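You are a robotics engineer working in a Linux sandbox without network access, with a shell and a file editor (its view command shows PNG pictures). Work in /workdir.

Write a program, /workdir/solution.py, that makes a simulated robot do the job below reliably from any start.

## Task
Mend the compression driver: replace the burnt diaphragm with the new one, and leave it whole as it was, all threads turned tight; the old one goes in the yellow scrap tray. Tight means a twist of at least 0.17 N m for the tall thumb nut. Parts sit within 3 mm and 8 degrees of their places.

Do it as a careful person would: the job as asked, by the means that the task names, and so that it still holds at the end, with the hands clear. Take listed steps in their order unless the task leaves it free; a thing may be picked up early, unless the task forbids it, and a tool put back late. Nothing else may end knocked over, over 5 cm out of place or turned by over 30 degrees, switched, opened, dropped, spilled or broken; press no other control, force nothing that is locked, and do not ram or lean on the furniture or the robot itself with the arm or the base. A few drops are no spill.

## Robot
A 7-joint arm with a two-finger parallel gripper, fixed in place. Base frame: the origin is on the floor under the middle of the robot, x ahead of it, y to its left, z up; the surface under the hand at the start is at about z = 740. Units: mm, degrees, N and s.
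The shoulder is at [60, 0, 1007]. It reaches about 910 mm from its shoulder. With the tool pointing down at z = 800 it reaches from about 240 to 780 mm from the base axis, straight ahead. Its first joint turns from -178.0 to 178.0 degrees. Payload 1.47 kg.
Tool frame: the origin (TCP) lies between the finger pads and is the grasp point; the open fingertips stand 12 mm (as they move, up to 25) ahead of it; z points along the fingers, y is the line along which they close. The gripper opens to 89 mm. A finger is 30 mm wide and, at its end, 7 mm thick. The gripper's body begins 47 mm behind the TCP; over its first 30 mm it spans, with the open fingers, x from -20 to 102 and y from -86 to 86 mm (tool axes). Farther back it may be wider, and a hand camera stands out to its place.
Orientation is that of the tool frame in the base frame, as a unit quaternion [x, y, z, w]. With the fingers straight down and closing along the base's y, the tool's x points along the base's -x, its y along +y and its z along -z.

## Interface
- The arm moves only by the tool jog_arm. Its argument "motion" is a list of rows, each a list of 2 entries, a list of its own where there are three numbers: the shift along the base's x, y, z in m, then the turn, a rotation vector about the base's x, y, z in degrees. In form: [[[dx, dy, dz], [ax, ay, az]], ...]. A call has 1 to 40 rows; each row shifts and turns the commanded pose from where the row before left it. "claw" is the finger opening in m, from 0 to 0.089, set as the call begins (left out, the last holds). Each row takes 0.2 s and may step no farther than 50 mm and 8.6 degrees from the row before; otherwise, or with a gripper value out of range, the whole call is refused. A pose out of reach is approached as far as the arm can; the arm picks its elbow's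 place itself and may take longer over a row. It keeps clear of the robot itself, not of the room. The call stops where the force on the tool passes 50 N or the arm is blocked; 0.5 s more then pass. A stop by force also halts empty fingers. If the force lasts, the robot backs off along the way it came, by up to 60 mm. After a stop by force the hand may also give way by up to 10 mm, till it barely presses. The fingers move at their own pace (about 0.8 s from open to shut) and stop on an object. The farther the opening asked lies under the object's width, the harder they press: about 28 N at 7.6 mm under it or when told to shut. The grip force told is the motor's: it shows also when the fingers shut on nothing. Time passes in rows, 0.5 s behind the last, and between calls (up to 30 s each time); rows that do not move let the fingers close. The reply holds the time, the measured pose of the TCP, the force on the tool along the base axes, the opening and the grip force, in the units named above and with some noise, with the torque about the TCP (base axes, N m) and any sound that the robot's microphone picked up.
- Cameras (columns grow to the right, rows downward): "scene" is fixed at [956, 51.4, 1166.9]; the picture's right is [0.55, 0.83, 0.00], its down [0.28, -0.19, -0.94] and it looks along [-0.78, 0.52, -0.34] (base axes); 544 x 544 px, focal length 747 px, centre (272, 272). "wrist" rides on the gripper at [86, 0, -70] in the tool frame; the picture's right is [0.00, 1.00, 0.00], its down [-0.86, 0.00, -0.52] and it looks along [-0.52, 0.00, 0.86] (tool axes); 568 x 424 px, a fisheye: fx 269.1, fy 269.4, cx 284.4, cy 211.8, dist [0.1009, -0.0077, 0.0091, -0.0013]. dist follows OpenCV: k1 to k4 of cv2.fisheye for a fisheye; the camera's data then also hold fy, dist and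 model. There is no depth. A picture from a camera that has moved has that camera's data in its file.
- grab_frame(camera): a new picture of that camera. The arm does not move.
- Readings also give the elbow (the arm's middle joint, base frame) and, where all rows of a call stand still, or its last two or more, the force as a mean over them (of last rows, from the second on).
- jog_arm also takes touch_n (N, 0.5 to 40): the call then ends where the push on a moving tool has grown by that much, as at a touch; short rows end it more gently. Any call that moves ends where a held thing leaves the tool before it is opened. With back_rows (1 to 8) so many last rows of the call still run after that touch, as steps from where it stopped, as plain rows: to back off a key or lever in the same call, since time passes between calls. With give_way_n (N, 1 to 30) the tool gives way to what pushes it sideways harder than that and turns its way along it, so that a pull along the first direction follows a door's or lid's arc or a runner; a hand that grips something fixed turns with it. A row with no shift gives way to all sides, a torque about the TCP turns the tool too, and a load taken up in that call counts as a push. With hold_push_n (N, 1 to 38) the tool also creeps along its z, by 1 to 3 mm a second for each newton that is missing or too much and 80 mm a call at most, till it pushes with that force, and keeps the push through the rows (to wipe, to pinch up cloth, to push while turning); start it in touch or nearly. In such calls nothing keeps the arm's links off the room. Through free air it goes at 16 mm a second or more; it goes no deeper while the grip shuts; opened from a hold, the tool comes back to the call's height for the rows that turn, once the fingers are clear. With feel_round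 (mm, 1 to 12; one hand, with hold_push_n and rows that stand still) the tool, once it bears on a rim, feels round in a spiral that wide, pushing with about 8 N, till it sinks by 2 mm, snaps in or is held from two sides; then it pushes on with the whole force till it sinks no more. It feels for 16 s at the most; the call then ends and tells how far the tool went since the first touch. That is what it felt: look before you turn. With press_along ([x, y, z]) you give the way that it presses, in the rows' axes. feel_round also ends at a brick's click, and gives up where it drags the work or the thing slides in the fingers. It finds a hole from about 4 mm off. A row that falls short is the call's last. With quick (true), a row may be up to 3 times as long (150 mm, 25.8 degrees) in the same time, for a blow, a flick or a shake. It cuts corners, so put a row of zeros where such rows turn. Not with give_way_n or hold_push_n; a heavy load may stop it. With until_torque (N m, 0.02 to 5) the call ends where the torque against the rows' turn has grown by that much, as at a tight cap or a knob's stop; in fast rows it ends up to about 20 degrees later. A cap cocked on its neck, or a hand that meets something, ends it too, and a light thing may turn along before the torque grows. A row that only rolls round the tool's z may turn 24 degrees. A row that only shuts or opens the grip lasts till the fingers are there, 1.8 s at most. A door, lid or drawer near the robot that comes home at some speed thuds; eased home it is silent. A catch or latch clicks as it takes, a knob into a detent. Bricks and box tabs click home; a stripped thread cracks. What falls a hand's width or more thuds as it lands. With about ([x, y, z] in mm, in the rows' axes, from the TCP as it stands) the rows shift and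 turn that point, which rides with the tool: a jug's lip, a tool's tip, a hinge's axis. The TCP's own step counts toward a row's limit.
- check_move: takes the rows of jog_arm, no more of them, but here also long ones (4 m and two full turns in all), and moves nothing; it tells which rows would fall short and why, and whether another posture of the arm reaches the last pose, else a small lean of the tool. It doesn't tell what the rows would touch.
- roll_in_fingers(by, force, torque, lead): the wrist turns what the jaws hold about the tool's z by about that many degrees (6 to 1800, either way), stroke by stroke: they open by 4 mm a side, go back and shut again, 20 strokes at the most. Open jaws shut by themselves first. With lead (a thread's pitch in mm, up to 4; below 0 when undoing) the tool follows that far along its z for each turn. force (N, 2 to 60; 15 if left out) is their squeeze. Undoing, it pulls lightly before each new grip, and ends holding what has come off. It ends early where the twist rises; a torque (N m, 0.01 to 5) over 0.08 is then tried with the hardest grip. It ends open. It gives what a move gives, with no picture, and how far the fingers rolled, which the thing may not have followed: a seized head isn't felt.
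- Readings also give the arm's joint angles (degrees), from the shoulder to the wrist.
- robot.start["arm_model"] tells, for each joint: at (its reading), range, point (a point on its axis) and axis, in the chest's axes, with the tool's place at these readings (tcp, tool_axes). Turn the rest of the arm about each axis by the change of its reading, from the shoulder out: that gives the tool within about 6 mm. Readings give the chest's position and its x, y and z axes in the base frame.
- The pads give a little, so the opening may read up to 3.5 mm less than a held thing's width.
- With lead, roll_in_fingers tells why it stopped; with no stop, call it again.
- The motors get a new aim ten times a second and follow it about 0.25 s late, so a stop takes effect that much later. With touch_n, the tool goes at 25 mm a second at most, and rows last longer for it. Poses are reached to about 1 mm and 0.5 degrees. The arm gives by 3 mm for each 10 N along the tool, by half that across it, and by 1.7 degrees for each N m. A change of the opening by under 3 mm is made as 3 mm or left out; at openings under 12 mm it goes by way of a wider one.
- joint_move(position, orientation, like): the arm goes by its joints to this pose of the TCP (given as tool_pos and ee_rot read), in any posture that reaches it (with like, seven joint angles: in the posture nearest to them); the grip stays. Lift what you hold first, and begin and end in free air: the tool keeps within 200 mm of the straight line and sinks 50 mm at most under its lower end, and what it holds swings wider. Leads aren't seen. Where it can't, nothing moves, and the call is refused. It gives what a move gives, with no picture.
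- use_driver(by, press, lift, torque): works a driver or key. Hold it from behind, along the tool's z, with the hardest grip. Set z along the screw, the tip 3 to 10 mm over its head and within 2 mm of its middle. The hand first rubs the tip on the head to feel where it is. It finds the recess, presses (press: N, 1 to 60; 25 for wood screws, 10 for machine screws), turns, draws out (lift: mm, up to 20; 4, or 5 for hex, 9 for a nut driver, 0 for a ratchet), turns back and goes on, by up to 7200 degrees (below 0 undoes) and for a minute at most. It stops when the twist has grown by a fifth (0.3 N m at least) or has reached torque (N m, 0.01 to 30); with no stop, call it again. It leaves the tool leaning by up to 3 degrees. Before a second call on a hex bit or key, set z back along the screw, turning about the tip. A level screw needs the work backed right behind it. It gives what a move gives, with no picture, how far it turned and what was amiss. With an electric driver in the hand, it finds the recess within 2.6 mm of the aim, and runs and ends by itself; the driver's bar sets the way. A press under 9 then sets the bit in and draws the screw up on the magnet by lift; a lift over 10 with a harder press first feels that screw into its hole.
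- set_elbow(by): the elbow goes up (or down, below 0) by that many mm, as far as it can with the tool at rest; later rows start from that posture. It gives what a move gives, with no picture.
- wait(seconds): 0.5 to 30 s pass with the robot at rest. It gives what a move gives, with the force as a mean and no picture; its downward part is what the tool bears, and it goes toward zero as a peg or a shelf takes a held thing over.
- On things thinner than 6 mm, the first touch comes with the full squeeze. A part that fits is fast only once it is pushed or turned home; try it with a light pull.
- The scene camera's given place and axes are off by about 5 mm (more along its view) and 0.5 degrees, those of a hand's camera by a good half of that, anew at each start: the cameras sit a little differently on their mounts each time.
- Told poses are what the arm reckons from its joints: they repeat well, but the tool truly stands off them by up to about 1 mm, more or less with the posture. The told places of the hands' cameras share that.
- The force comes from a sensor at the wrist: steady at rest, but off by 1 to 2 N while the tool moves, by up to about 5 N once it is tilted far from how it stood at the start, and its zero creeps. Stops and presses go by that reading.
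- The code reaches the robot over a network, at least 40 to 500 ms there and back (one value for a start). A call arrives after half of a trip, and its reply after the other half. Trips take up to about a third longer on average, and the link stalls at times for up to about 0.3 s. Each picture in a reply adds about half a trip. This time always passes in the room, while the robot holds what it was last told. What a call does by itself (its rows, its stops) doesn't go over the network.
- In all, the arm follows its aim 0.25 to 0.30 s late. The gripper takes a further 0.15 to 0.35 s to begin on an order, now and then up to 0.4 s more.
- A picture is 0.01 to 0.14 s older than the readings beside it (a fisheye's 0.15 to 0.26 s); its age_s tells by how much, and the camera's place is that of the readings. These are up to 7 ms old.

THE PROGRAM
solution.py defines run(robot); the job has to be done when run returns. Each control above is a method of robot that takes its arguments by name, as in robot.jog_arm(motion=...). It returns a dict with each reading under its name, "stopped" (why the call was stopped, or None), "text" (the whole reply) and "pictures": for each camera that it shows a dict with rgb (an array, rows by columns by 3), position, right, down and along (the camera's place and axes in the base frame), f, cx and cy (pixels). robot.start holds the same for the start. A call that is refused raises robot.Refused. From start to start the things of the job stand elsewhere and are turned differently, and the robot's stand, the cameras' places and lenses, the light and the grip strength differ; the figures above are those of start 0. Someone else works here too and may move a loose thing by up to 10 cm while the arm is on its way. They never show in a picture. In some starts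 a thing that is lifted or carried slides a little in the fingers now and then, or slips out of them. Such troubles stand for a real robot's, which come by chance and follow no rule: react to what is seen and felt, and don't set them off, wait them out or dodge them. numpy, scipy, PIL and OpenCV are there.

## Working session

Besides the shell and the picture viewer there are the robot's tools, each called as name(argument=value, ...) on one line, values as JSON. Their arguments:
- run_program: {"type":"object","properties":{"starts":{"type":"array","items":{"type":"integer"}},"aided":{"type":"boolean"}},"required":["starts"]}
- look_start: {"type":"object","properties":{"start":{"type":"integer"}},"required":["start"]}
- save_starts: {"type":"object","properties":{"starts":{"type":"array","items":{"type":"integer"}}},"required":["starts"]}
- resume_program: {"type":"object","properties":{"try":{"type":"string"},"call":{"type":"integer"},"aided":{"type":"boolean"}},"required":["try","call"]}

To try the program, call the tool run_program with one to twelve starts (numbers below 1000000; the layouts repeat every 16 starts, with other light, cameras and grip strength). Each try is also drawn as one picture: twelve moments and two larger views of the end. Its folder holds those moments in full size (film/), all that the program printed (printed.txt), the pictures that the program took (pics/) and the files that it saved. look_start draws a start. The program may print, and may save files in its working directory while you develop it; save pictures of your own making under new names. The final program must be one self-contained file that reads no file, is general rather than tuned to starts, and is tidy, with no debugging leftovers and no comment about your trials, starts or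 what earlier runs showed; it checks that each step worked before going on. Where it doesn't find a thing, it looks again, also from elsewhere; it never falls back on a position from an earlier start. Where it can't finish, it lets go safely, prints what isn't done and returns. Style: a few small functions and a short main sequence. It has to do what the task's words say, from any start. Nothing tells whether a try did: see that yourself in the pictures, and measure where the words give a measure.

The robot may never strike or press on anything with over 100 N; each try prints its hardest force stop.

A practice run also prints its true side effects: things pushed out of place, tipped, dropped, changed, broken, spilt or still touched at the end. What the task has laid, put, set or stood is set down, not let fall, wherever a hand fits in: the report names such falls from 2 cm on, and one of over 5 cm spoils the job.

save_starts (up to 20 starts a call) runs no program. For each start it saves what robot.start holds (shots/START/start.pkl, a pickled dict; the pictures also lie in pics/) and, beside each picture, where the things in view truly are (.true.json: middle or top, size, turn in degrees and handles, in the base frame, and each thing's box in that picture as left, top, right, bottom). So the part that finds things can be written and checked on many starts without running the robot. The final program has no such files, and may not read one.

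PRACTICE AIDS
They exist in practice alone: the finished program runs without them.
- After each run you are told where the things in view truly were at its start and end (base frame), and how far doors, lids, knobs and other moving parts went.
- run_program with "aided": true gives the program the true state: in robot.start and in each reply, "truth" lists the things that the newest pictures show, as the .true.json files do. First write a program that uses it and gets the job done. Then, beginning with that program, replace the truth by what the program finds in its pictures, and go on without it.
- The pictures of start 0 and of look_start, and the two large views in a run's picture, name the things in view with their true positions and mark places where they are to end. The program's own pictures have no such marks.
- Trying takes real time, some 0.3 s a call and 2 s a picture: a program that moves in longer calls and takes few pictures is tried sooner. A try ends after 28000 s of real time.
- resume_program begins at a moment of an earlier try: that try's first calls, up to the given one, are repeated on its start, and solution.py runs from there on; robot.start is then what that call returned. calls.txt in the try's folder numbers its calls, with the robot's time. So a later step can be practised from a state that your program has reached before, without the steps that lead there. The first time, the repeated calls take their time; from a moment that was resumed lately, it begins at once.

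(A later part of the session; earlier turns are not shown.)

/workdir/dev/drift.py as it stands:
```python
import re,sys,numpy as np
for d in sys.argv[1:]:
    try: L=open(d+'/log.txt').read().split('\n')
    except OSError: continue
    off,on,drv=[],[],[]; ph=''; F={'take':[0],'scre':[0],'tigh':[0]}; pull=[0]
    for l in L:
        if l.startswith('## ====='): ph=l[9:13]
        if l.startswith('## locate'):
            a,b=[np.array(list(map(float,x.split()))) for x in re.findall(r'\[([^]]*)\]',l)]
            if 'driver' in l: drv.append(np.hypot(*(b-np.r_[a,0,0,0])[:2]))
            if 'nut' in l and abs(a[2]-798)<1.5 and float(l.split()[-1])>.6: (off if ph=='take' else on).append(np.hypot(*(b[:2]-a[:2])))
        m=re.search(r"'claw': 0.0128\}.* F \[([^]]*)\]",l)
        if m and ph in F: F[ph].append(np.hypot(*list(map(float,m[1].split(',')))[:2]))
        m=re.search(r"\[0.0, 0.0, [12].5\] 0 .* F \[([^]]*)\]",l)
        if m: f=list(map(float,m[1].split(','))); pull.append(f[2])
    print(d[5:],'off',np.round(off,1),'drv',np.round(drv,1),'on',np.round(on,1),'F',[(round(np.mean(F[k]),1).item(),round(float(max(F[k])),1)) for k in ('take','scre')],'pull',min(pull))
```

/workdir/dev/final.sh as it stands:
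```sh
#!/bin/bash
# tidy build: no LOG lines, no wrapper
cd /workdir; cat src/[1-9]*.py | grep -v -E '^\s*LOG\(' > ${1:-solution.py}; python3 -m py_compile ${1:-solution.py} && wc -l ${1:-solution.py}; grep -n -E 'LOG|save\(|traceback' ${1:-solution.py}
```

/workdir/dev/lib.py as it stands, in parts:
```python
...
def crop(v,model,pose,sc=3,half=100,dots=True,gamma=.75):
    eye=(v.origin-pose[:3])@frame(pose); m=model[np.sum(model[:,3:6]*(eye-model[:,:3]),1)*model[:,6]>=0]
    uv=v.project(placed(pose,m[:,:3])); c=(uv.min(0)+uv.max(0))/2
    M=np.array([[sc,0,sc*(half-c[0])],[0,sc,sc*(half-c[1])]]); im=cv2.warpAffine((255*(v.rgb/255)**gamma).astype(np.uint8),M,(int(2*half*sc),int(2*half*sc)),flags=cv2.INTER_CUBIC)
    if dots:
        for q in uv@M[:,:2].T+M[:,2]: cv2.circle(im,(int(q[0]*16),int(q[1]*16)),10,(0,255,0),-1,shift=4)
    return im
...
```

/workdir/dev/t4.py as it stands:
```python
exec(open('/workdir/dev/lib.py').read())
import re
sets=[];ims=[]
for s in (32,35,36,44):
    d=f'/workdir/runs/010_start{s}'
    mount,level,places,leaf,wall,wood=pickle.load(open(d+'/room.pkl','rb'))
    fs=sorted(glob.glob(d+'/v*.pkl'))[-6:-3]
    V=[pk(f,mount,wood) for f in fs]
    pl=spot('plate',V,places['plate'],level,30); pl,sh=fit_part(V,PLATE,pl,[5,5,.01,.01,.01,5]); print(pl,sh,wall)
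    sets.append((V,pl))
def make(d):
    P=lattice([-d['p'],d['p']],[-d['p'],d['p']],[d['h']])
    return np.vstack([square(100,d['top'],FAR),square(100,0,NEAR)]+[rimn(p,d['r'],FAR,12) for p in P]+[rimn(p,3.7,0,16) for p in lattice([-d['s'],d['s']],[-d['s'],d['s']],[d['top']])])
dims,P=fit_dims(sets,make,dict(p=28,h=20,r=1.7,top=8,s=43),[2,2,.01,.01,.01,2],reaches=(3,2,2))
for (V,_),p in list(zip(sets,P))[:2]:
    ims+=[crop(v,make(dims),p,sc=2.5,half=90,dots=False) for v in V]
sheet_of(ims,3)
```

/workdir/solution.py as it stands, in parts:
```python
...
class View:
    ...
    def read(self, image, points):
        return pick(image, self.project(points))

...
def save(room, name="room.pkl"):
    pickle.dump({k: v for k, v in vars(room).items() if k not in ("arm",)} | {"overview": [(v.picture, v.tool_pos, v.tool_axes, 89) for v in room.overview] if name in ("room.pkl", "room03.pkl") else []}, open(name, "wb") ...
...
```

```bash
cd /workdir && grep -n -i -B4 -A3 -E "sound|thud|heard" runs/041_start208/log.txt | cut -c1-300; grep -n -E "left the tool|## stand_up|=====" runs/041_start208/log.txt | cut -c1-170; python3 dev/drift.py runs/041_* | tail -15
```

```text
279-277 628.0 jog_ [0.0, 0.0, 1.5] 0  -> [377.5, 516.1, 859.1] -157.6 F [-0.45, -0.29, -0.35] M [0.05, -0.07, 0.02] g 23.9 27.9 j 18.8 -136.8  
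280-## off nut 3 2304.0 axis [377.63 515.88 858.  ] seen [378.55 516.25 798.28  -0.    -0.     0.  ] stud [378.81 516.28 740.  ]
281-278 629.7 jog_ [0.0, 0.0, 14.0] 0  -> [378.2, 515.3, 873.9] -157.6 F [-0.6, -0.4, -0.4] M [0.06, -0.07, 0.02] g 23.9 28.6 j 19.2 -137.1  
282-## route nut 3 160.4 158.28
283:280 631.6 jog_ [-374.2, -56.7, -45.3] -102  -> [339.0, 509.1, 899.2] -168.3 F [-0.2, -0.3, -0.5] M [0.04, -0.02, 0.01] g 12.7 0.0 j 19.4 -124.3 stopped in row 4: the held thing left the tool; the commanded pose is  ['heard: thud']
284-281 632.6 jog_ [0.0, 0.0, 40.0] 0  -> [339.3, 508.9, 940.1] -168.3 F [-0.5, -0.1, -0.2] M [0.02, -0.06, 0.01] g 12.7 0.0 j 20.2 -125.0  
285-283 635.3 jog_ [24.8, -3.7, -18.5] -20 {'claw': 0.07} -> [364.2, 505.4, 920.6] 171.3 F [-0.4, -0.2, -0.1] M [0.03, -0.06, 0.02] g 69.8 0.1 j 16.6 -107.3  
286-284 636.3 jog_ [0.0, 0.0, 0.0] 0  -> [364.2, 505.4, 920.7] 171.4 F [-0.45, -0.36, -0.02] M [0.04, -0.05, 0.02] g 69.8 0.0 j 16.6 -107.4  
1:## ===== find the things 0.0 
17:## ===== find the driver 14.4 
36:## ===== find the plate 51.6 
52:## ===== take off nut 1 72.1 
106:## ===== take off nut 2 207.9 
163:## ===== take off nut 4 344.8 
199:195 452.9 jog_ [-385.1, -105.8, -46.8] -103  -> [-20.1, 469.2, 833.2] 113.6 F [-0.1, 0.1, -0.3] M [-0.02, 0.0, 0.01] g 12.4 0.0 j 37.0 -3.9 stopped in row 28: the hel
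249:## ===== take off nut 3 531.2 
283:280 631.6 jog_ [-374.2, -56.7, -45.3] -102  -> [339.0, 509.1, 899.2] -168.3 F [-0.2, -0.3, -0.5] M [0.04, -0.02, 0.01] g 12.7 0.0 j 19.4 -124.3 stopped in row 4: the 
306:## stand_up [453.56 655.85 745.07 -66.5  -41.36   0.  ] [-5.73 -0.85 -0.71 -0.39]
340:## stand_up [377.09 404.15 745.02  12.55 -74.31   0.  ] [0.95 0.97 0.95 0.95]
346:342 734.2 jog_ [0.0, 0.0, 20.0] 0  -> [335.8, 397.6, 793.1] 9.3 F [-0.5, -0.1, -0.2] M [0.02, -0.04, 0.02] g 12.4 0.1 j -11.8 126.1 stopped in row 7: the held thing l
373:## stand_up [377.33 405.12 743.74  15.08 -72.47   0.  ] [0.95 0.97 0.95 0.93]
429:## ===== take off the cover 877.2 
476:## ===== scrap the burnt diaphragm 940.6 
525:## ===== see that it lies in the tray 1014.6 
543:## ===== put in the new diaphragm 1041.2 
601:## ===== put the cover back 1130.4 
619:621 1160.8 jog_ [0.0, 0.0, 20.0] 0  -> [238.0, 394.5, 809.0] -38.6 F [-0.6, 0.1, -0.6] M [-0.01, -0.09, 0.01] g 24.5 0.1 j 14.4 107.0 stopped in row 7: the held thing
662:## ===== screw on nut 3 1226.5 
729:## ===== screw on nut 4 1381.2 
797:## ===== screw on nut 2 1539.6 
868:## ===== screw on nut 1 1693.3 
935:## ===== tighten nut 1 1843.4 
964:## ===== tighten nut 3 1879.4 
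990:## ===== tighten nut 2 1919.4 
1015:## ===== tighten nut 4 1958.4 
041_start205 off [0.2 0.2 0.5 0.5] drv [0.2] on [0.1 0.3 0.5 0.2] F [(1.1, 3.5), (1.1, 4.0)] pull -6.63
041_start206 off [0.6 0.7 0.2 0.4] drv [0.5] on [0.7 0.5 0.3 0.4] F [(1.1, 3.5), (1.1, 3.8)] pull -5.75
041_start207 off [0.4 0.2 1.2 1. ] drv [1.] on [0.4 1.1 0.6 1. ] F [(1.2, 3.0), (1.1, 4.1)] pull -6.32
041_start208 off [0.1 0.2 0.2 0.3] drv [0.1] on [0.5 0.2 0.2 0.7] F [(1.3, 4.2), (1.1, 2.8)] pull -7.73
041_start209 off [0.3 0.2 0.3 0.2] drv [0.2] on [1.  0.7 0.9 0.5] F [(1.0, 3.2), (1.2, 4.2)] pull -8.63
041_start210 off [0.1 0.3 0.3 0.2] drv [0.1] on [0.6 0.4 0.4 0.2] F [(1.3, 4.5), (1.9, 4.6)] pull -7.63
041_start211 off [0.1 0.3 0.3 0.5] drv [0.3] on [0.8 0.4 0.7 0.1] F [(1.7, 4.5), (1.9, 5.8)] pull -7.49
041_start212 off [0.1 0.4 0.3 0.2] drv [0.1] on [0.4 0.9 0.3 0.3] F [(1.0, 4.8), (1.0, 7.1)] pull -9.51
041_start213 off [0.1 0.3 0.1 0.3] drv [0.3 0.3] on [0.8 1.3 1.5 0.7] F [(1.1, 5.6), (1.7, 3.9)] pull -7.44
041_start214 off [0.3 0.2 0.5 0.3] drv [0.3] on [0.7 0.4 0.5 0.3] F [(1.3, 4.2), (1.0, 4.6)] pull -8.01
041_start215 off [0.  0.2 0.1 0.2] drv [0.3] on [0.2 0.4 0.3 0.5] F [(1.3, 4.3), (1.7, 5.7)] pull -7.22
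041_start216 off [0.1 0.2 0.3 0.5] drv [0.3] on [0.3 0.9 0.4 0.4] F [(1.6, 5.2), (1.0, 2.9)] pull -6.2
```

```bash
cd /workdir && dev/final.sh && awk 'length>120' solution.py | wc -l && python3 /tmp/t4.py; diff solution_039.py solution.py; grep -n -E "open\(|pickle|truth|np\.load|imread|start [0-9]|trial" solution.py
```

```text
1558 solution.py
1132c1132
<     Near edges are tried as well as far ones, which may belong to the background.
---
>     Near edges are tried as well as far ones, which may belong to the background; if none fit, places lower down.
1134c1134
<     part, view, tool = room.load(), room.look(), room.arm.pose()
---
>     part, view, tool = room.load(), room.arm.photograph(room.mount), room.arm.pose()
1143a1144,1145
>     if share < 0.6:
>         hold, share = best_fit([(hold, share)] + [refit(raised(room.hold, -slide), 5) for slide in (4, 8, 12)])
```

run_program(starts=[249,250,251,252,253,254,255,256,257,258,259,260])

```text
start 249: the program ran to its end; ended at 1768 s after 900 calls; force stops 0; side effects: none; picture: runs/042_start249/film.png
truly, at the start (base frame, mm): compression driver middle [316.0, 471.0, 773.0], turned -30.0 degrees; new diaphragm middle [49.0, 494.0, 752.0], turned -133.0 degrees; driver cover middle [316.0, 471.0, 809.0], turned -30.0 degrees; tall thumb nut middle [271.0, 459.0, 819.0], turned -30.0 degrees; tall thumb nut middle [328.0, 426.0, 819.0], turned -30.0 degrees; tall thumb nut middle [361.0, 483.0, 819.0], turned -30.0 degrees; tall thumb nut middle [304.0, 516.0, 819.0], turned -30.0 degrees; yellow scrap tray top [505.0, 472.0, 744.0], turned 0.0 degrees; scrap tray middle [505.0, 472.0, 754.0], turned 0.0 degrees
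truly, at the end (base frame, mm): compression driver middle [316.0, 471.0, 773.0], turned -30.0 degrees; driver cover middle [316.0, 471.0, 809.0], turned -31.0 degrees; tall thumb nut middle [271.0, 459.0, 819.0], turned -100.0 degrees; tall thumb nut middle [328.0, 425.0, 819.0], turned -160.0 degrees; tall thumb nut middle [361.0, 482.0, 819.0], turned -176.0 degrees; tall thumb nut middle [304.0, 516.0, 819.0], turned 180.0 degrees; burnt diaphragm middle [500.0, 475.0, 752.0], turned 65.0 degrees; yellow scrap tray top [505.0, 472.0, 744.0], turned 0.0 degrees; scrap tray middle [505.0, 472.0, 754.0], turned 0.0 degrees; leaflet middle [-15.0, 643.0, 873.0], turned 0.0 degrees
truly, parts that move: way bar (green end pushed in: it drives in; red: o slides from -5 (shut) to 5 (open) mm: 5 at the start, 5 to 5 on the way, 5 at the end; electric cross screwdriver shaft turns from 0 (shut) to 360 (open) degrees: -0 at the start, -0 to -0 on the way, -0 at the end
the nut slipped from the fingers
nut 1 is tight at 0.25 N m
nut 3 is tight at 0.24 N m
nut 2 is tight at 0.25 N m
nut 4 is tight at 0.28 N m
the driver is mended

start 250: the program ran to its end; ended at 2172 s after 959 calls; force stops 0; side effects: none; picture: runs/042_start250/film.png
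truly, at the start (base frame, mm): compression driver middle [376.0, 569.0, 773.0], turned -11.0 degrees; new diaphragm middle [174.0, 297.0, 748.0], turned -142.0 degrees; driver cover middle [376.0, 569.0, 809.0], turned -11.0 degrees; tall thumb nut middle [337.0, 544.0, 819.0], turned -11.0 degrees; tall thumb nut middle [402.0, 531.0, 819.0], turned -11.0 degrees; tall thumb nut middle [415.0, 595.0, 819.0], turned -11.0 degrees; tall thumb nut middle [350.0, 608.0, 819.0], turned -11.0 degrees; yellow scrap tray top [505.0, 422.0, 744.0], turned 0.0 degrees; leaflet middle [-20.0, 582.0, 873.0], turned 4.0 degrees; scrap tray middle [505.0, 422.0, 754.0], turned 0.0 degrees
truly, at the end (base frame, mm): compression driver middle [376.0, 569.0, 773.0], turned -11.0 degrees; driver cover middle [376.0, 569.0, 809.0], turned -11.0 degrees; tall thumb nut middle [337.0, 543.0, 819.0], turned -156.0 degrees; tall thumb nut middle [402.0, 530.0, 819.0], turned 94.0 degrees; tall thumb nut middle [415.0, 595.0, 819.0], turned -103.0 degrees; tall thumb nut middle [350.0, 608.0, 819.0], turned -123.0 degrees; burnt diaphragm middle [500.0, 425.0, 752.0], turned -116.0 degrees; yellow scrap tray top [505.0, 422.0, 744.0], turned 0.0 degrees; scrap tray middle [505.0, 422.0, 754.0], turned 0.0 degrees; leaflet middle [-20.0, 582.0, 873.0], turned 4.0 degrees
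truly, parts that move: electric cross screwdriver shaft turns from 0 (shut) to 360 (open) degrees: -0 at the start, -0 to -0 on the way, -0 at the end; way bar (green end pushed in: it drives in; red: o slides from -5 (shut) to 5 (open) mm: 5 at the start, 5 to 5 on the way, 5 at the end
nut 1 is tight at 0.26 N m
nut 3 is tight at 0.24 N m
nut 2 is tight at 0.26 N m
nut 4 is tight at 0.29 N m
the driver is mended

start 251: the program ran to its end; ended at 2001 s after 921 calls; force stops 0; side effects: none; picture: runs/042_start251/film.png
truly, at the start (base frame, mm): compression driver middle [293.0, 479.0, 773.0], turned -20.0 degrees; new diaphragm middle [157.0, 416.0, 748.0], turned -92.0 degrees; driver cover middle [293.0, 479.0, 809.0], turned -20.0 degrees; tall thumb nut middle [251.0, 459.0, 819.0], turned -20.0 degrees; tall thumb nut middle [313.0, 436.0, 819.0], turned -20.0 degrees; tall thumb nut middle [336.0, 498.0, 819.0], turned -20.0 degrees; tall thumb nut middle [274.0, 521.0, 819.0], turned -20.0 degrees; yellow scrap tray top [505.0, 422.0, 744.0], turned 0.0 degrees; leaflet middle [-12.0, 595.0, 873.0], turned 1.0 degrees
truly, at the end (base frame, mm): compression driver middle [294.0, 477.0, 773.0], turned -21.0 degrees; driver cover middle [294.0, 478.0, 809.0], turned -21.0 degrees; tall thumb nut middle [251.0, 458.0, 819.0], turned -158.0 degrees; tall thumb nut middle [313.0, 435.0, 819.0], turned -174.0 degrees; tall thumb nut middle [336.0, 496.0, 819.0], turned -61.0 degrees; tall thumb nut middle [275.0, 520.0, 819.0], turned 153.0 degrees; burnt diaphragm middle [501.0, 426.0, 752.0], turned 65.0 degrees; yellow scrap tray top [505.0, 422.0, 744.0], turned 0.0 degrees; leaflet middle [-12.0, 595.0, 873.0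], turned 1.0 degrees; scrap tray middle [505.0, 422.0, 754.0], turned 0.0 degrees
the nut slipped from the fingers
nut 1 is tight at 0.27 N m
nut 3 is tight at 0.26 N m
nut 2 is tight at 0.24 N m
nut 4 is tight at 0.27 N m
the driver is mended

start 252: the program ran to its end; ended at 2245 s after 1016 calls; force stops 0; side effects: none; picture: runs/042_start252/film.png
truly, at the start (base frame, mm): compression driver middle [233.0, 604.0, 773.0], turned 18.0 degrees; new diaphragm middle [124.0, 466.0, 748.0], turned 180.0 degrees; driver cover middle [233.0, 604.0, 809.0], turned 18.0 degrees; tall thumb nut middle [212.0, 563.0, 819.0], turned 18.0 degrees; tall thumb nut middle [275.0, 583.0, 819.0], turned 18.0 degrees; tall thumb nut middle [255.0, 646.0, 819.0], turned 18.0 degrees; tall thumb nut middle [192.0, 626.0, 819.0], turned 18.0 degrees; yellow scrap tray top [405.0, 472.0, 744.0], turned 0.0 degrees; scrap tray middle [405.0, 472.0, 754.0], turned 0.0 degrees
truly, at the end (base frame, mm): compression driver middle [234.0, 605.0, 773.0], turned 17.0 degrees; driver cover middle [234.0, 605.0, 809.0], turned 17.0 degrees; tall thumb nut middle [212.0, 563.0, 819.0], turned 135.0 degrees; tall thumb nut middle [275.0, 583.0, 819.0], turned 123.0 degrees; tall thumb nut middle [255.0, 646.0, 819.0], turned -11.0 degrees; tall thumb nut middle [192.0, 626.0, 819.0], turned 33.0 degrees; burnt diaphragm middle [401.0, 475.0, 752.0], turned -24.0 degrees; yellow scrap tray top [405.0, 472.0, 744.0], turned 0.0 degrees; leaflet middle [-85.0, 622.0, 873.0], turned 0.0 degrees; scrap tray middle [405.0, 472.0, 754.0], turned 0.0 degrees
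truly, parts that move: way bar (green end pushed in: it drives in; red: o slides from -5 (shut) to 5 (open) mm: 5 at the start, 5 to 5 on the way, 5 at the end; electric cross screwdriver shaft turns from 0 (shut) to 360 (open) degrees: -0 at the start, -0 to -0 on the way, -0 at the end
the nut slipped from the fingers
nut 1 is tight at 0.26 N m
nut 3 is tight at 0.25 N m
nut 2 is tight at 0.24 N m
nut 4 is tight at 0.25 N m
the driver is mended

start 253: the program ran to its end; ended at 1807 s after 916 calls; force stops 0; side effects: none; picture: runs/042_start253/film.png
truly, at the start (base frame, mm): compression driver middle [191.0, 402.0, 773.0], turned 47.0 degrees; new diaphragm middle [314.0, 578.0, 748.0], turned -3.0 degrees; driver cover middle [191.0, 402.0, 809.0], turned 47.0 degrees; tall thumb nut middle [193.0, 355.0, 819.0], turned 47.0 degrees; tall thumb nut middle [238.0, 404.0, 819.0], turned 47.0 degrees; tall thumb nut middle [190.0, 449.0, 819.0], turned 47.0 degrees; tall thumb nut middle [145.0, 400.0, 819.0], turned 47.0 degrees; yellow scrap tray top [455.0, 472.0, 744.0], turned 0.0 degrees; leaflet middle [-19.0, 609.0, 873.0], turned -2.0 degrees; scrap tray middle [455.0, 472.0, 754.0], turned 0.0 degrees
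truly, at the end (base frame, mm): compression driver middle [191.0, 402.0, 773.0], turned 46.0 degrees; driver cover middle [192.0, 402.0, 809.0], turned 45.0 degrees; tall thumb nut middle [192.0, 355.0, 819.0], turned -90.0 degrees; tall thumb nut middle [238.0, 402.0, 819.0], turned -91.0 degrees; tall thumb nut middle [191.0, 448.0, 819.0], turned -82.0 degrees; tall thumb nut middle [145.0, 401.0, 819.0], turned -57.0 degrees; burnt diaphragm middle [450.0, 475.0, 752.0], turned 140.0 degrees; yellow scrap tray top [455.0, 472.0, 744.0], turned 0.0 degrees; leaflet middle [-19.0, 609.0, 873.0], turned -2.0 degrees; scrap tray middle [455.0, 472.0, 754.0], turned 0.0 degrees
truly, parts that move: way bar (green end pushed in: it drives in; red: o slides from -5 (shut) to 5 (open) mm: 5 at the start, 5 to 5 on the way, 5 at the end
the nut slipped from the fingers
nut 1 is tight at 0.26 N m
nut 3 is tight at 0.25 N m
nut 2 is tight at 0.24 N m
nut 4 is tight at 0.27 N m
the driver is mended

start 254: the program ran to its end; ended at 2034 s after 976 calls; force stops 0; side effects: none; picture: runs/042_start254/film.png
truly, at the start (base frame, mm): compression driver middle [318.0, 463.0, 773.0], turned -22.0 degrees; new diaphragm middle [58.0, 314.0, 748.0], turned 34.0 degrees; driver cover middle [318.0, 463.0, 809.0], turned -22.0 degrees; tall thumb nut middle [275.0, 444.0, 819.0], turned -22.0 degrees; tall thumb nut middle [336.0, 420.0, 819.0], turned -22.0 degrees; tall thumb nut middle [360.0, 481.0, 819.0], turned -22.0 degrees; tall thumb nut middle [299.0, 506.0, 819.0], turned -22.0 degrees; yellow scrap tray top [505.0, 422.0, 744.0], turned 0.0 degrees; leaflet middle [8.0, 557.0, 873.0], turned 1.0 degrees
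truly, at the end (base frame, mm): compression driver middle [318.0, 463.0, 773.0], turned -22.0 degrees; driver cover middle [319.0, 464.0, 809.0], turned -22.0 degrees; tall thumb nut middle [275.0, 445.0, 819.0], turned 128.0 degrees; tall thumb nut middle [336.0, 420.0, 819.0], turned 82.0 degrees; tall thumb nut middle [361.0, 482.0, 819.0], turned -127.0 degrees; tall thumb nut middle [299.0, 506.0, 819.0], turned -85.0 degrees; burnt diaphragm middle [508.0, 425.0, 752.0], turned 65.0 degrees; yellow scrap tray top [505.0, 422.0, 744.0], turned 0.0 degrees; scrap tray middle [505.0, 422.0, 754.0], turned 0.0 degrees; leaflet middle [8.0, 557.0, 873.0], turned 1.0 degrees
truly, parts that move: way bar (green end pushed in: it drives in; red: o slides from -5 (shut) to 5 (open) mm: 5 at the start, 5 to 5 on the way, 5 at the end; electric cross screwdriver shaft turns from 0 (shut) to 360 (open) degrees: -0 at the start, -0 to -0 on the way, -0 at the end
the cover slipped from the fingers
the new diaphragm slipped from the fingers
the nut slipped from the fingers
nut 1 is tight at 0.29 N m
nut 3 is tight at 0.28 N m
nut 2 is tight at 0.24 N m
nut 4 is tight at 0.24 N m
the driver is mended

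start 255: the program ran to its end; ended at 1934 s after 1286 calls; force stops 0; side effects: none; picture: runs/042_start255/film.png
truly, at the start (base frame, mm): compression driver middle [222.0, 462.0, 773.0], turned 53.0 degrees; new diaphragm middle [-36.0, 431.0, 748.0], turned -22.0 degrees; driver cover middle [222.0, 462.0, 809.0], turned 53.0 degrees; tall thumb nut middle [228.0, 416.0, 819.0], turned 53.0 degrees; tall thumb nut middle [268.0, 468.0, 819.0], turned 53.0 degrees; tall thumb nut middle [215.0, 508.0, 819.0], turned 53.0 degrees; tall thumb nut middle [175.0, 455.0, 819.0], turned 53.0 degrees; yellow scrap tray top [405.0, 422.0, 744.0], turned 0.0 degrees; scrap tray middle [405.0, 422.0, 754.0], turned 0.0 degrees; brass thumb nut middle [725.0, 260.0, 747.0], turned 180.0 degrees
truly, at the end (base frame, mm): compression driver middle [222.0, 462.0, 773.0], turned 53.0 degrees; driver cover middle [222.0, 462.0, 809.0], turned 54.0 degrees; tall thumb nut middle [228.0, 415.0, 819.0], turned -65.0 degrees; tall thumb nut middle [268.0, 468.0, 819.0], turned 145.0 degrees; tall thumb nut middle [215.0, 508.0, 819.0], turned -92.0 degrees; tall thumb nut middle [175.0, 455.0, 819.0], turned -75.0 degrees; burnt diaphragm middle [401.0, 427.0, 752.0], turned 1.0 degrees; yellow scrap tray top [405.0, 422.0, 744.0], turned 0.0 degrees; scrap tray middle [405.0, 422.0, 754.0], turned 0.0 degrees; leaflet middle [-101.0, 588.0, 873.0], turned 1.0 degrees
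truly, parts that move: way bar (green end pushed in: it drives in; red: o slides from -5 (shut) to 5 (open) mm: 5 at the start, 5 to 5 on the way, 5 at the end; electric cross screwdriver shaft turns from 0 (shut) to 360 (open) degrees: -0 at the start, -0 to -0 on the way, -0 at the end
the nut slipped from the fingers
nut 1 is tight at 0.24 N m
nut 3 is tight at 0.24 N m
nut 2 is tight at 0.25 N m
nut 4 is tight at 0.26 N m
the driver is mended

start 256: the program ran to its end; ended at 1738 s after 865 calls; force stops 0; side effects: none; picture: runs/042_start256/film.png
truly, at the start (base frame, mm): compression driver middle [332.0, 519.0, 773.0], turned -48.0 degrees; new diaphragm middle [144.0, 495.0, 748.0], turned 69.0 degrees; driver cover middle [332.0, 519.0, 809.0], turned -48.0 degrees; tall thumb nut middle [285.0, 521.0, 819.0], turned -48.0 degrees; tall thumb nut middle [329.0, 472.0, 819.0], turned -48.0 degrees; tall thumb nut middle [378.0, 516.0, 819.0], turned -48.0 degrees; tall thumb nut middle [334.0, 566.0, 819.0], turned -48.0 degrees; yellow scrap tray top [505.0, 472.0, 744.0], turned 0.0 degrees; leaflet middle [12.0, 649.0, 873.0], turned 0.0 degrees; electric cross screwdriver middle [-367.0, 349.0, 899.0], turned 0.0 degrees; way bar (green end pushed in: it drives in; red: o middle [-367.0, 344.0, 848.0], slid to 5.0 (shut -5.0, open 5.0)
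truly, at the end (base frame, mm): compression driver middle [332.0, 518.0, 773.0], turned -48.0 degrees; driver cover middle [332.0, 518.0, 809.0], turned -48.0 degrees; tall thumb nut middle [285.0, 521.0, 819.0], turned 174.0 degrees; tall thumb nut middle [329.0, 472.0, 819.0], turned 172.0 degrees; tall thumb nut middle [379.0, 516.0, 819.0], turned 61.0 degrees; tall thumb nut middle [335.0, 565.0, 819.0], turned 164.0 degrees; burnt diaphragm middle [502.0, 475.0, 752.0], turned -119.0 degrees; yellow scrap tray top [505.0, 472.0, 744.0], turned 0.0 degrees; scrap tray middle [505.0, 472.0, 754.0], turned 0.0 degrees; leaflet middle [12.0, 649.0, 873.0], turned 0.0 degrees
truly, parts that move: way bar (green end pushed in: it drives in; red: o slides from -5 (shut) to 5 (open) mm: 5 at the start, 5 to 5 on the way, 5 at the end; electric cross screwdriver shaft turns from 0 (shut) to 360 (open) degrees: -0 at the start, -0 to -0 on the way, -0 at the end
nut 1 is tight at 0.25 N m
nut 3 is tight at 0.25 N m
nut 2 is tight at 0.27 N m
nut 4 is tight at 0.25 N m
the driver is mended

start 257: the program ran to its end; ended at 1763 s after 841 calls; force stops 0; side effects: none; picture: runs/042_start257/film.png
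truly, at the start (base frame, mm): compression driver middle [152.0, 519.0, 773.0], turned 53.0 degrees; new diaphragm middle [-74.0, 483.0, 748.0], turned 60.0 degrees; driver cover middle [152.0, 519.0, 809.0], turned 53.0 degrees; tall thumb nut middle [158.0, 473.0, 819.0], turned 53.0 degrees; tall thumb nut middle [198.0, 526.0, 819.0], turned 53.0 degrees; tall thumb nut middle [145.0, 565.0, 819.0], turned 53.0 degrees; tall thumb nut middle [105.0, 513.0, 819.0], turned 53.0 degrees; yellow scrap tray top [355.0, 572.0, 744.0], turned 0.0 degrees; leaflet middle [-164.0, 737.0, 873.0], turned 2.0 degrees; electric cross screwdriver middle [-517.0, 449.0, 899.0], turned 0.0 degrees
truly, at the end (base frame, mm): compression driver middle [152.0, 519.0, 773.0], turned 53.0 degrees; driver cover middle [152.0, 519.0, 809.0], turned 53.0 degrees; tall thumb nut middle [158.0, 473.0, 819.0], turned -91.0 degrees; tall thumb nut middle [198.0, 526.0, 819.0], turned -102.0 degrees; tall thumb nut middle [145.0, 565.0, 819.0], turned -84.0 degrees; tall thumb nut middle [105.0, 512.0, 819.0], turned -85.0 degrees; burnt diaphragm middle [351.0, 574.0, 752.0], turned 0.0 degrees; yellow scrap tray top [355.0, 572.0, 744.0], turned 0.0 degrees; scrap tray middle [355.0, 572.0, 754.0], turned 0.0 degrees; leaflet middle [-164.0, 737.0, 873.0], turned 2.0 degrees
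nut 1 is tight at 0.24 N m
nut 3 is tight at 0.30 N m
nut 2 is tight at 0.26 N m
nut 4 is tight at 0.26 N m
the driver is mended

start 258: the program ran to its end; ended at 1959 s after 932 calls; force stops 0; side effects: none; picture: runs/042_start258/film.png
truly, at the start (base frame, mm): compression driver middle [298.0, 506.0, 773.0], turned -17.0 degrees; new diaphragm middle [148.0, 299.0, 748.0], turned 24.0 degrees; driver cover middle [298.0, 506.0, 809.0], turned -17.0 degrees; tall thumb nut middle [257.0, 484.0, 819.0], turned -17.0 degrees; tall thumb nut middle [320.0, 465.0, 819.0], turned -17.0 degrees; tall thumb nut middle [339.0, 528.0, 819.0], turned -17.0 degrees; tall thumb nut middle [276.0, 547.0, 819.0], turned -17.0 degrees; yellow scrap tray top [455.0, 422.0, 744.0], turned 0.0 degrees; leaflet middle [-67.0, 532.0, 873.0], turned -1.0 degrees
truly, at the end (base frame, mm): compression driver middle [298.0, 506.0, 773.0], turned -18.0 degrees; driver cover middle [297.0, 506.0, 809.0], turned -18.0 degrees; tall thumb nut middle [256.0, 484.0, 819.0], turned -130.0 degrees; tall thumb nut middle [319.0, 464.0, 819.0], turned 93.0 degrees; tall thumb nut middle [339.0, 527.0, 819.0], turned 93.0 degrees; tall thumb nut middle [276.0, 547.0, 819.0], turned -51.0 degrees; burnt diaphragm middle [458.0, 426.0, 752.0], turned 65.0 degrees; yellow scrap tray top [455.0, 422.0, 744.0], turned 0.0 degrees; scrap tray middle [455.0, 422.0, 754.0], turned 0.0 degrees; leaflet middle [-67.0, 532.0, 873.0], turned -1.0 degrees
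truly, parts that move: way bar (green end pushed in: it drives in; red: o slides from -5 (shut) to 5 (open) mm: 5 at the start, 5 to 5 on the way, 5 at the end; electric cross screwdriver shaft turns from 0 (shut) to 360 (open) degrees: -0 at the start, -0 to -0 on the way, -0 at the end
nut 1 is tight at 0.27 N m
nut 3 is tight at 0.27 N m
nut 2 is tight at 0.27 N m
nut 4 is tight at 0.24 N m
the driver is mended

start 259: the program ran to its end; ended at 1887 s after 949 calls; force stops 0; side effects: none; picture: runs/042_start259/film.png
truly, at the start (base frame, mm): compression driver middle [315.0, -311.0, 773.0], turned -82.0 degrees; new diaphragm middle [381.0, 13.0, 754.0], turned -179.0 degrees; driver cover middle [315.0, -311.0, 809.0], turned -82.0 degrees; tall thumb nut middle [278.0, -283.0, 819.0], turned -82.0 degrees; tall thumb nut middle [288.0, -348.0, 819.0], turned -82.0 degrees; tall thumb nut middle [353.0, -339.0, 819.0], turned -82.0 degrees; tall thumb nut middle [343.0, -273.0, 819.0], turned -82.0 degrees; yellow scrap tray top [511.0, -261.0, 744.0], turned 176.0 degrees; leaflet middle [534.0, 41.0, 873.0], turned -88.0 degrees; scrap tray middle [511.0, -261.0, 754.0], turned 176.0 degrees
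truly, at the end (base frame, mm): compression driver middle [315.0, -310.0, 773.0], turned -83.0 degrees; driver cover middle [315.0, -311.0, 809.0], turned -83.0 degrees; tall thumb nut middle [278.0, -282.0, 819.0], turned 141.0 degrees; tall thumb nut middle [286.0, -347.0, 819.0], turned 138.0 degrees; tall thumb nut middle [352.0, -339.0, 819.0], turned -102.0 degrees; tall thumb nut middle [344.0, -274.0, 819.0], turned 135.0 degrees; burnt diaphragm middle [506.0, -264.0, 752.0], turned -80.0 degrees; yellow scrap tray top [511.0, -261.0, 744.0], turned 176.0 degrees; scrap tray middle [511.0, -261.0, 754.0], turned 176.0 degrees; leaflet middle [534.0, 41.0, 873.0], turned -88.0 degrees
truly, parts that move: electric cross screwdriver shaft turns from 0 (shut) to 360 (open) degrees: -0 at the start, -0 to -0 on the way, -0 at the end; way bar (green end pushed in: it drives in; red: o slides from -5 (shut) to 5 (open) mm: 5 at the start, 5 to 5 on the way, 5 at the end
the nut slipped from the fingers
the nut slipped from the fingers
nut 1 is tight at 0.32 N m
nut 3 is tight at 0.28 N m
nut 2 is tight at 0.24 N m
nut 4 is tight at 0.30 N m
the driver is mended

start 260: the program ran to its end; ended at 1978 s after 918 calls; force stops 0; side effects: none; picture: runs/042_start260/film.png
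truly, at the start (base frame, mm): compression driver middle [187.0, 662.0, 773.0], turned -7.0 degrees; new diaphragm middle [-13.0, 496.0, 754.0], turned 107.0 degrees; driver cover middle [187.0, 662.0, 809.0], turned -7.0 degrees; tall thumb nut middle [150.0, 634.0, 819.0], turned -7.0 degrees; tall thumb nut middle [216.0, 626.0, 819.0], turned -7.0 degrees; tall thumb nut middle [224.0, 691.0, 819.0], turned -7.0 degrees; tall thumb nut middle [158.0, 699.0, 819.0], turned -7.0 degrees; yellow scrap tray top [405.0, 572.0, 744.0], turned 0.0 degrees; leaflet middle [-115.0, 743.0, 873.0], turned 0.0 degrees; electric cross screwdriver middle [-467.0, 449.0, 899.0], turned 0.0 degrees
truly, at the end (base frame, mm): compression driver middle [187.0, 662.0, 773.0], turned -8.0 degrees; driver cover middle [187.0, 662.0, 809.0], turned -8.0 degrees; tall thumb nut middle [150.0, 634.0, 819.0], turned 114.0 degrees; tall thumb nut middle [216.0, 625.0, 819.0], turned 104.0 degrees; tall thumb nut middle [224.0, 690.0, 819.0], turned -153.0 degrees; tall thumb nut middle [159.0, 699.0, 819.0], turned 37.0 degrees; burnt diaphragm middle [401.0, 576.0, 752.0], turned 65.0 degrees; yellow scrap tray top [405.0, 572.0, 744.0], turned 0.0 degrees; leaflet middle [-115.0, 743.0, 873.0], turned 0.0 degrees; scrap tray middle [405.0, 572.0, 754.0], turned 0.0 degrees
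nut 1 is tight at 0.25 N m
nut 3 is tight at 0.25 N m
nut 2 is tight at 0.26 N m
nut 4 is tight at 0.26 N m
the driver is mended
```

```bash
cd /workdir; cmp solution.py runs/042_start260/solution.py && echo same-as-run && cp solution.py solution_042.py; grep -c -E 'LOG|pickle|truth' solution.py; for s in $(seq 249 260); do echo $s $(grep -c slipped runs/042_start$s/printed.txt) $(grep -o '0\.[0-9]* N m' runs/042_start$s/printed.txt | cut -c1-4 | tr '\n' ' '); done; python3 - <<'E'
from PIL import Image, ImageDraw
W=Image.new('RGB',(1600,1200))
for i,s in enumerate(range(249,261)):
    im=Image.open(f'runs/042_start{s}/film.png').convert('RGB').crop((120,600,520,1000))
    ImageDraw.Draw(im).text((4,4),str(s),fill=(255,0,0)); W.paste(im,(400*(i%4),400*(i//4)))
W.save('pics/ends042.png')
E
python3 dev/seat.py 042 '{"249":[316,471],"250":[376,569],"251":[293,478],"252":[234,605],"253":[191,402],"254":[318,463],"255":[222,462],"256":[332,519],"257":[152,519],"258":[298,506],"259":[315,-310],"260":[187,662]}' && cp pics/seat.png pics/seat042.png
```

```text
same-as-run
0
249 1 0.25 0.24 0.25 0.28
250 0 0.26 0.24 0.26 0.29
251 1 0.27 0.26 0.24 0.27
252 1 0.26 0.25 0.24 0.25
253 1 0.26 0.25 0.24 0.27
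254 3 0.29 0.28 0.24 0.24
255 1 0.24 0.24 0.25 0.26
256 0 0.25 0.25 0.27 0.25
257 0 0.24 0.30 0.26 0.26
258 0 0.27 0.27 0.27 0.24
259 2 0.32 0.28 0.24 0.30
260 0 0.25 0.25 0.26 0.26
```

View /workdir/pics/ends042.png

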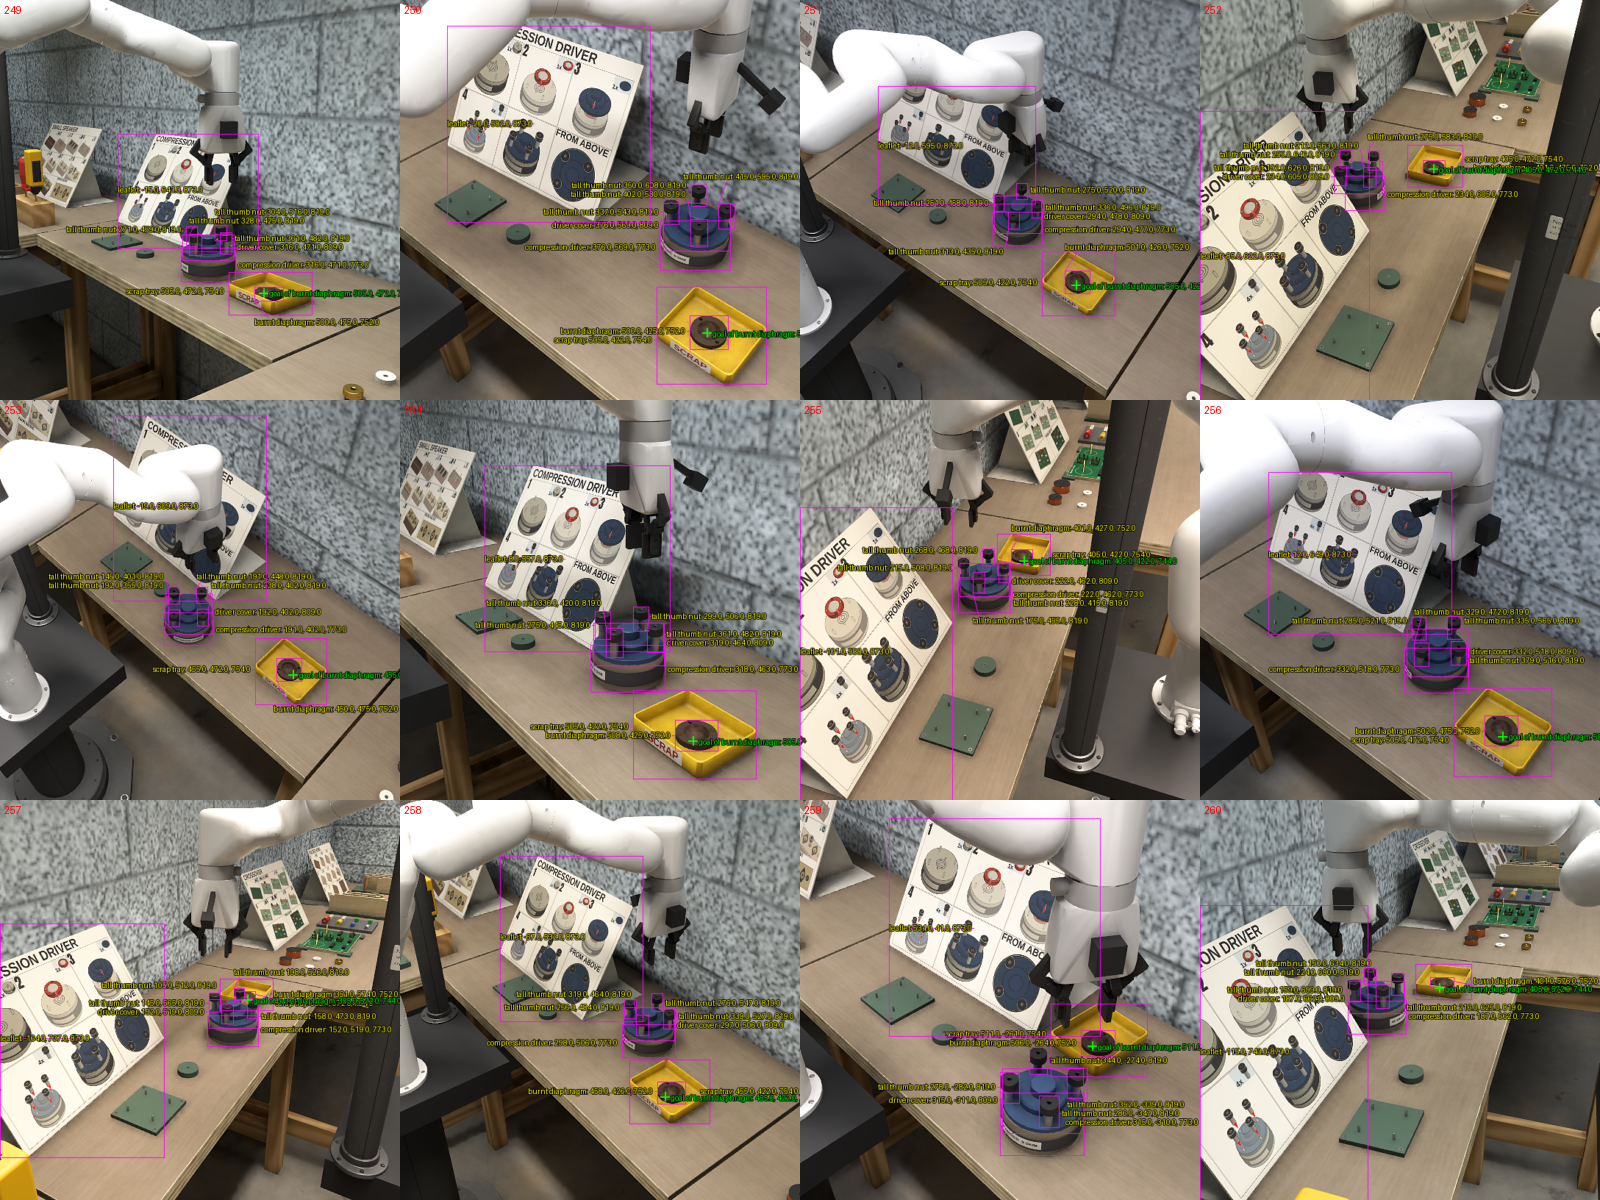

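View /workdir/pics/seat042.png

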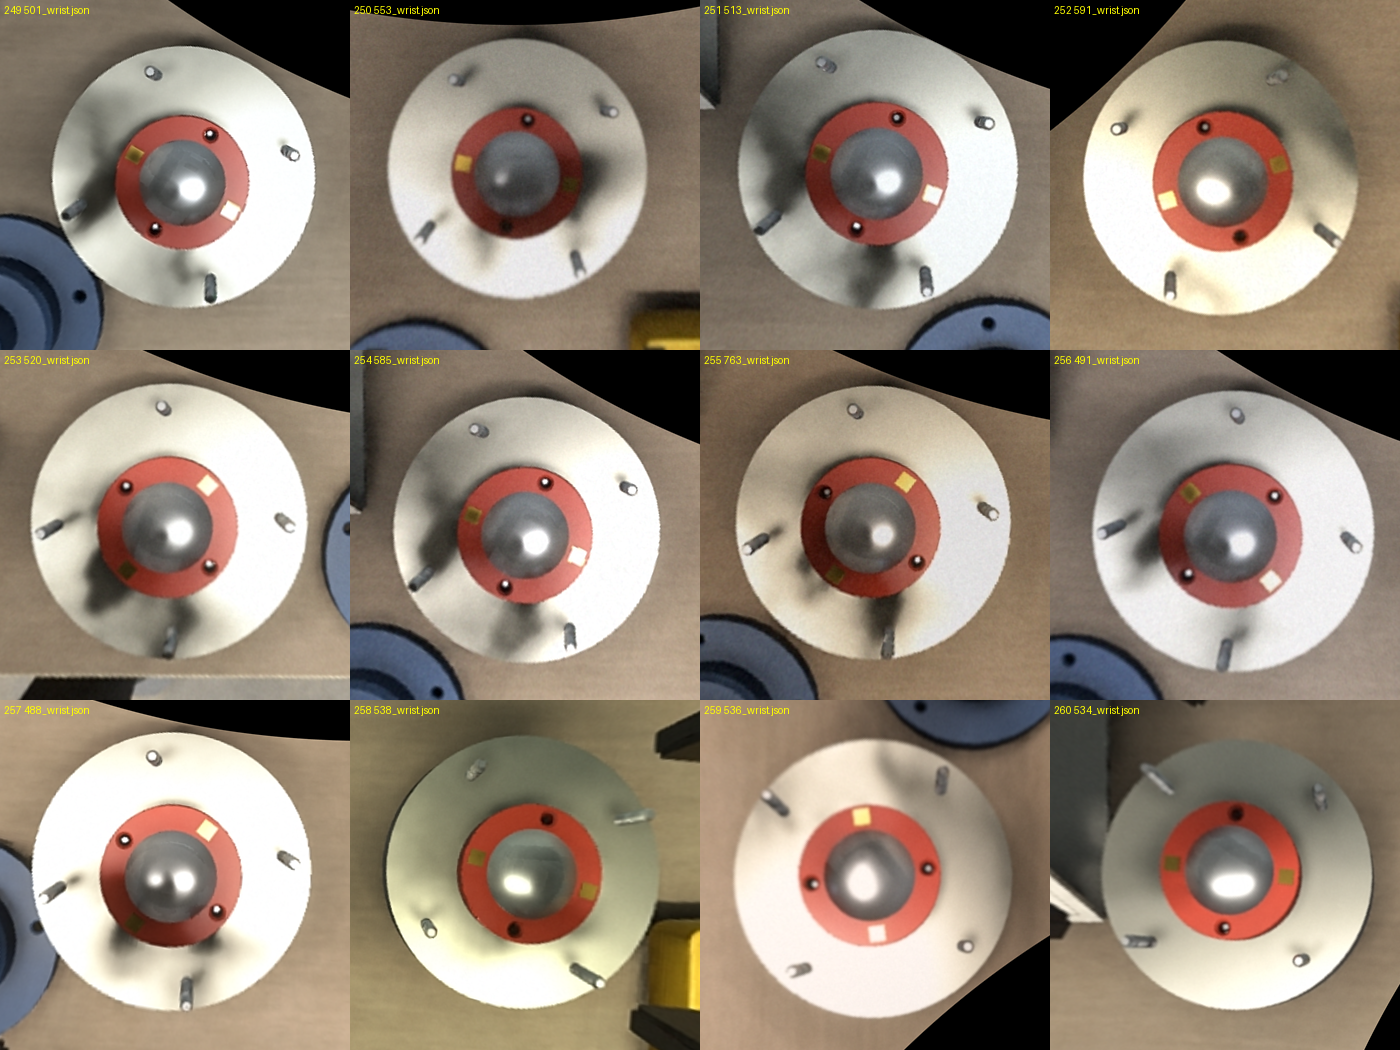

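```bash
cd /workdir && cmp solution.py solution_042.py && echo "same as tested" && python3 -c "import ast;ast.parse(open('solution.py').read());print('parses')" && wc -l solution.py && grep -nE "truth|open\(|np\.load|imread|imwrite|pickle" solution.py; echo done
```

```text
same as tested
parses
1558 solution.py
done
```

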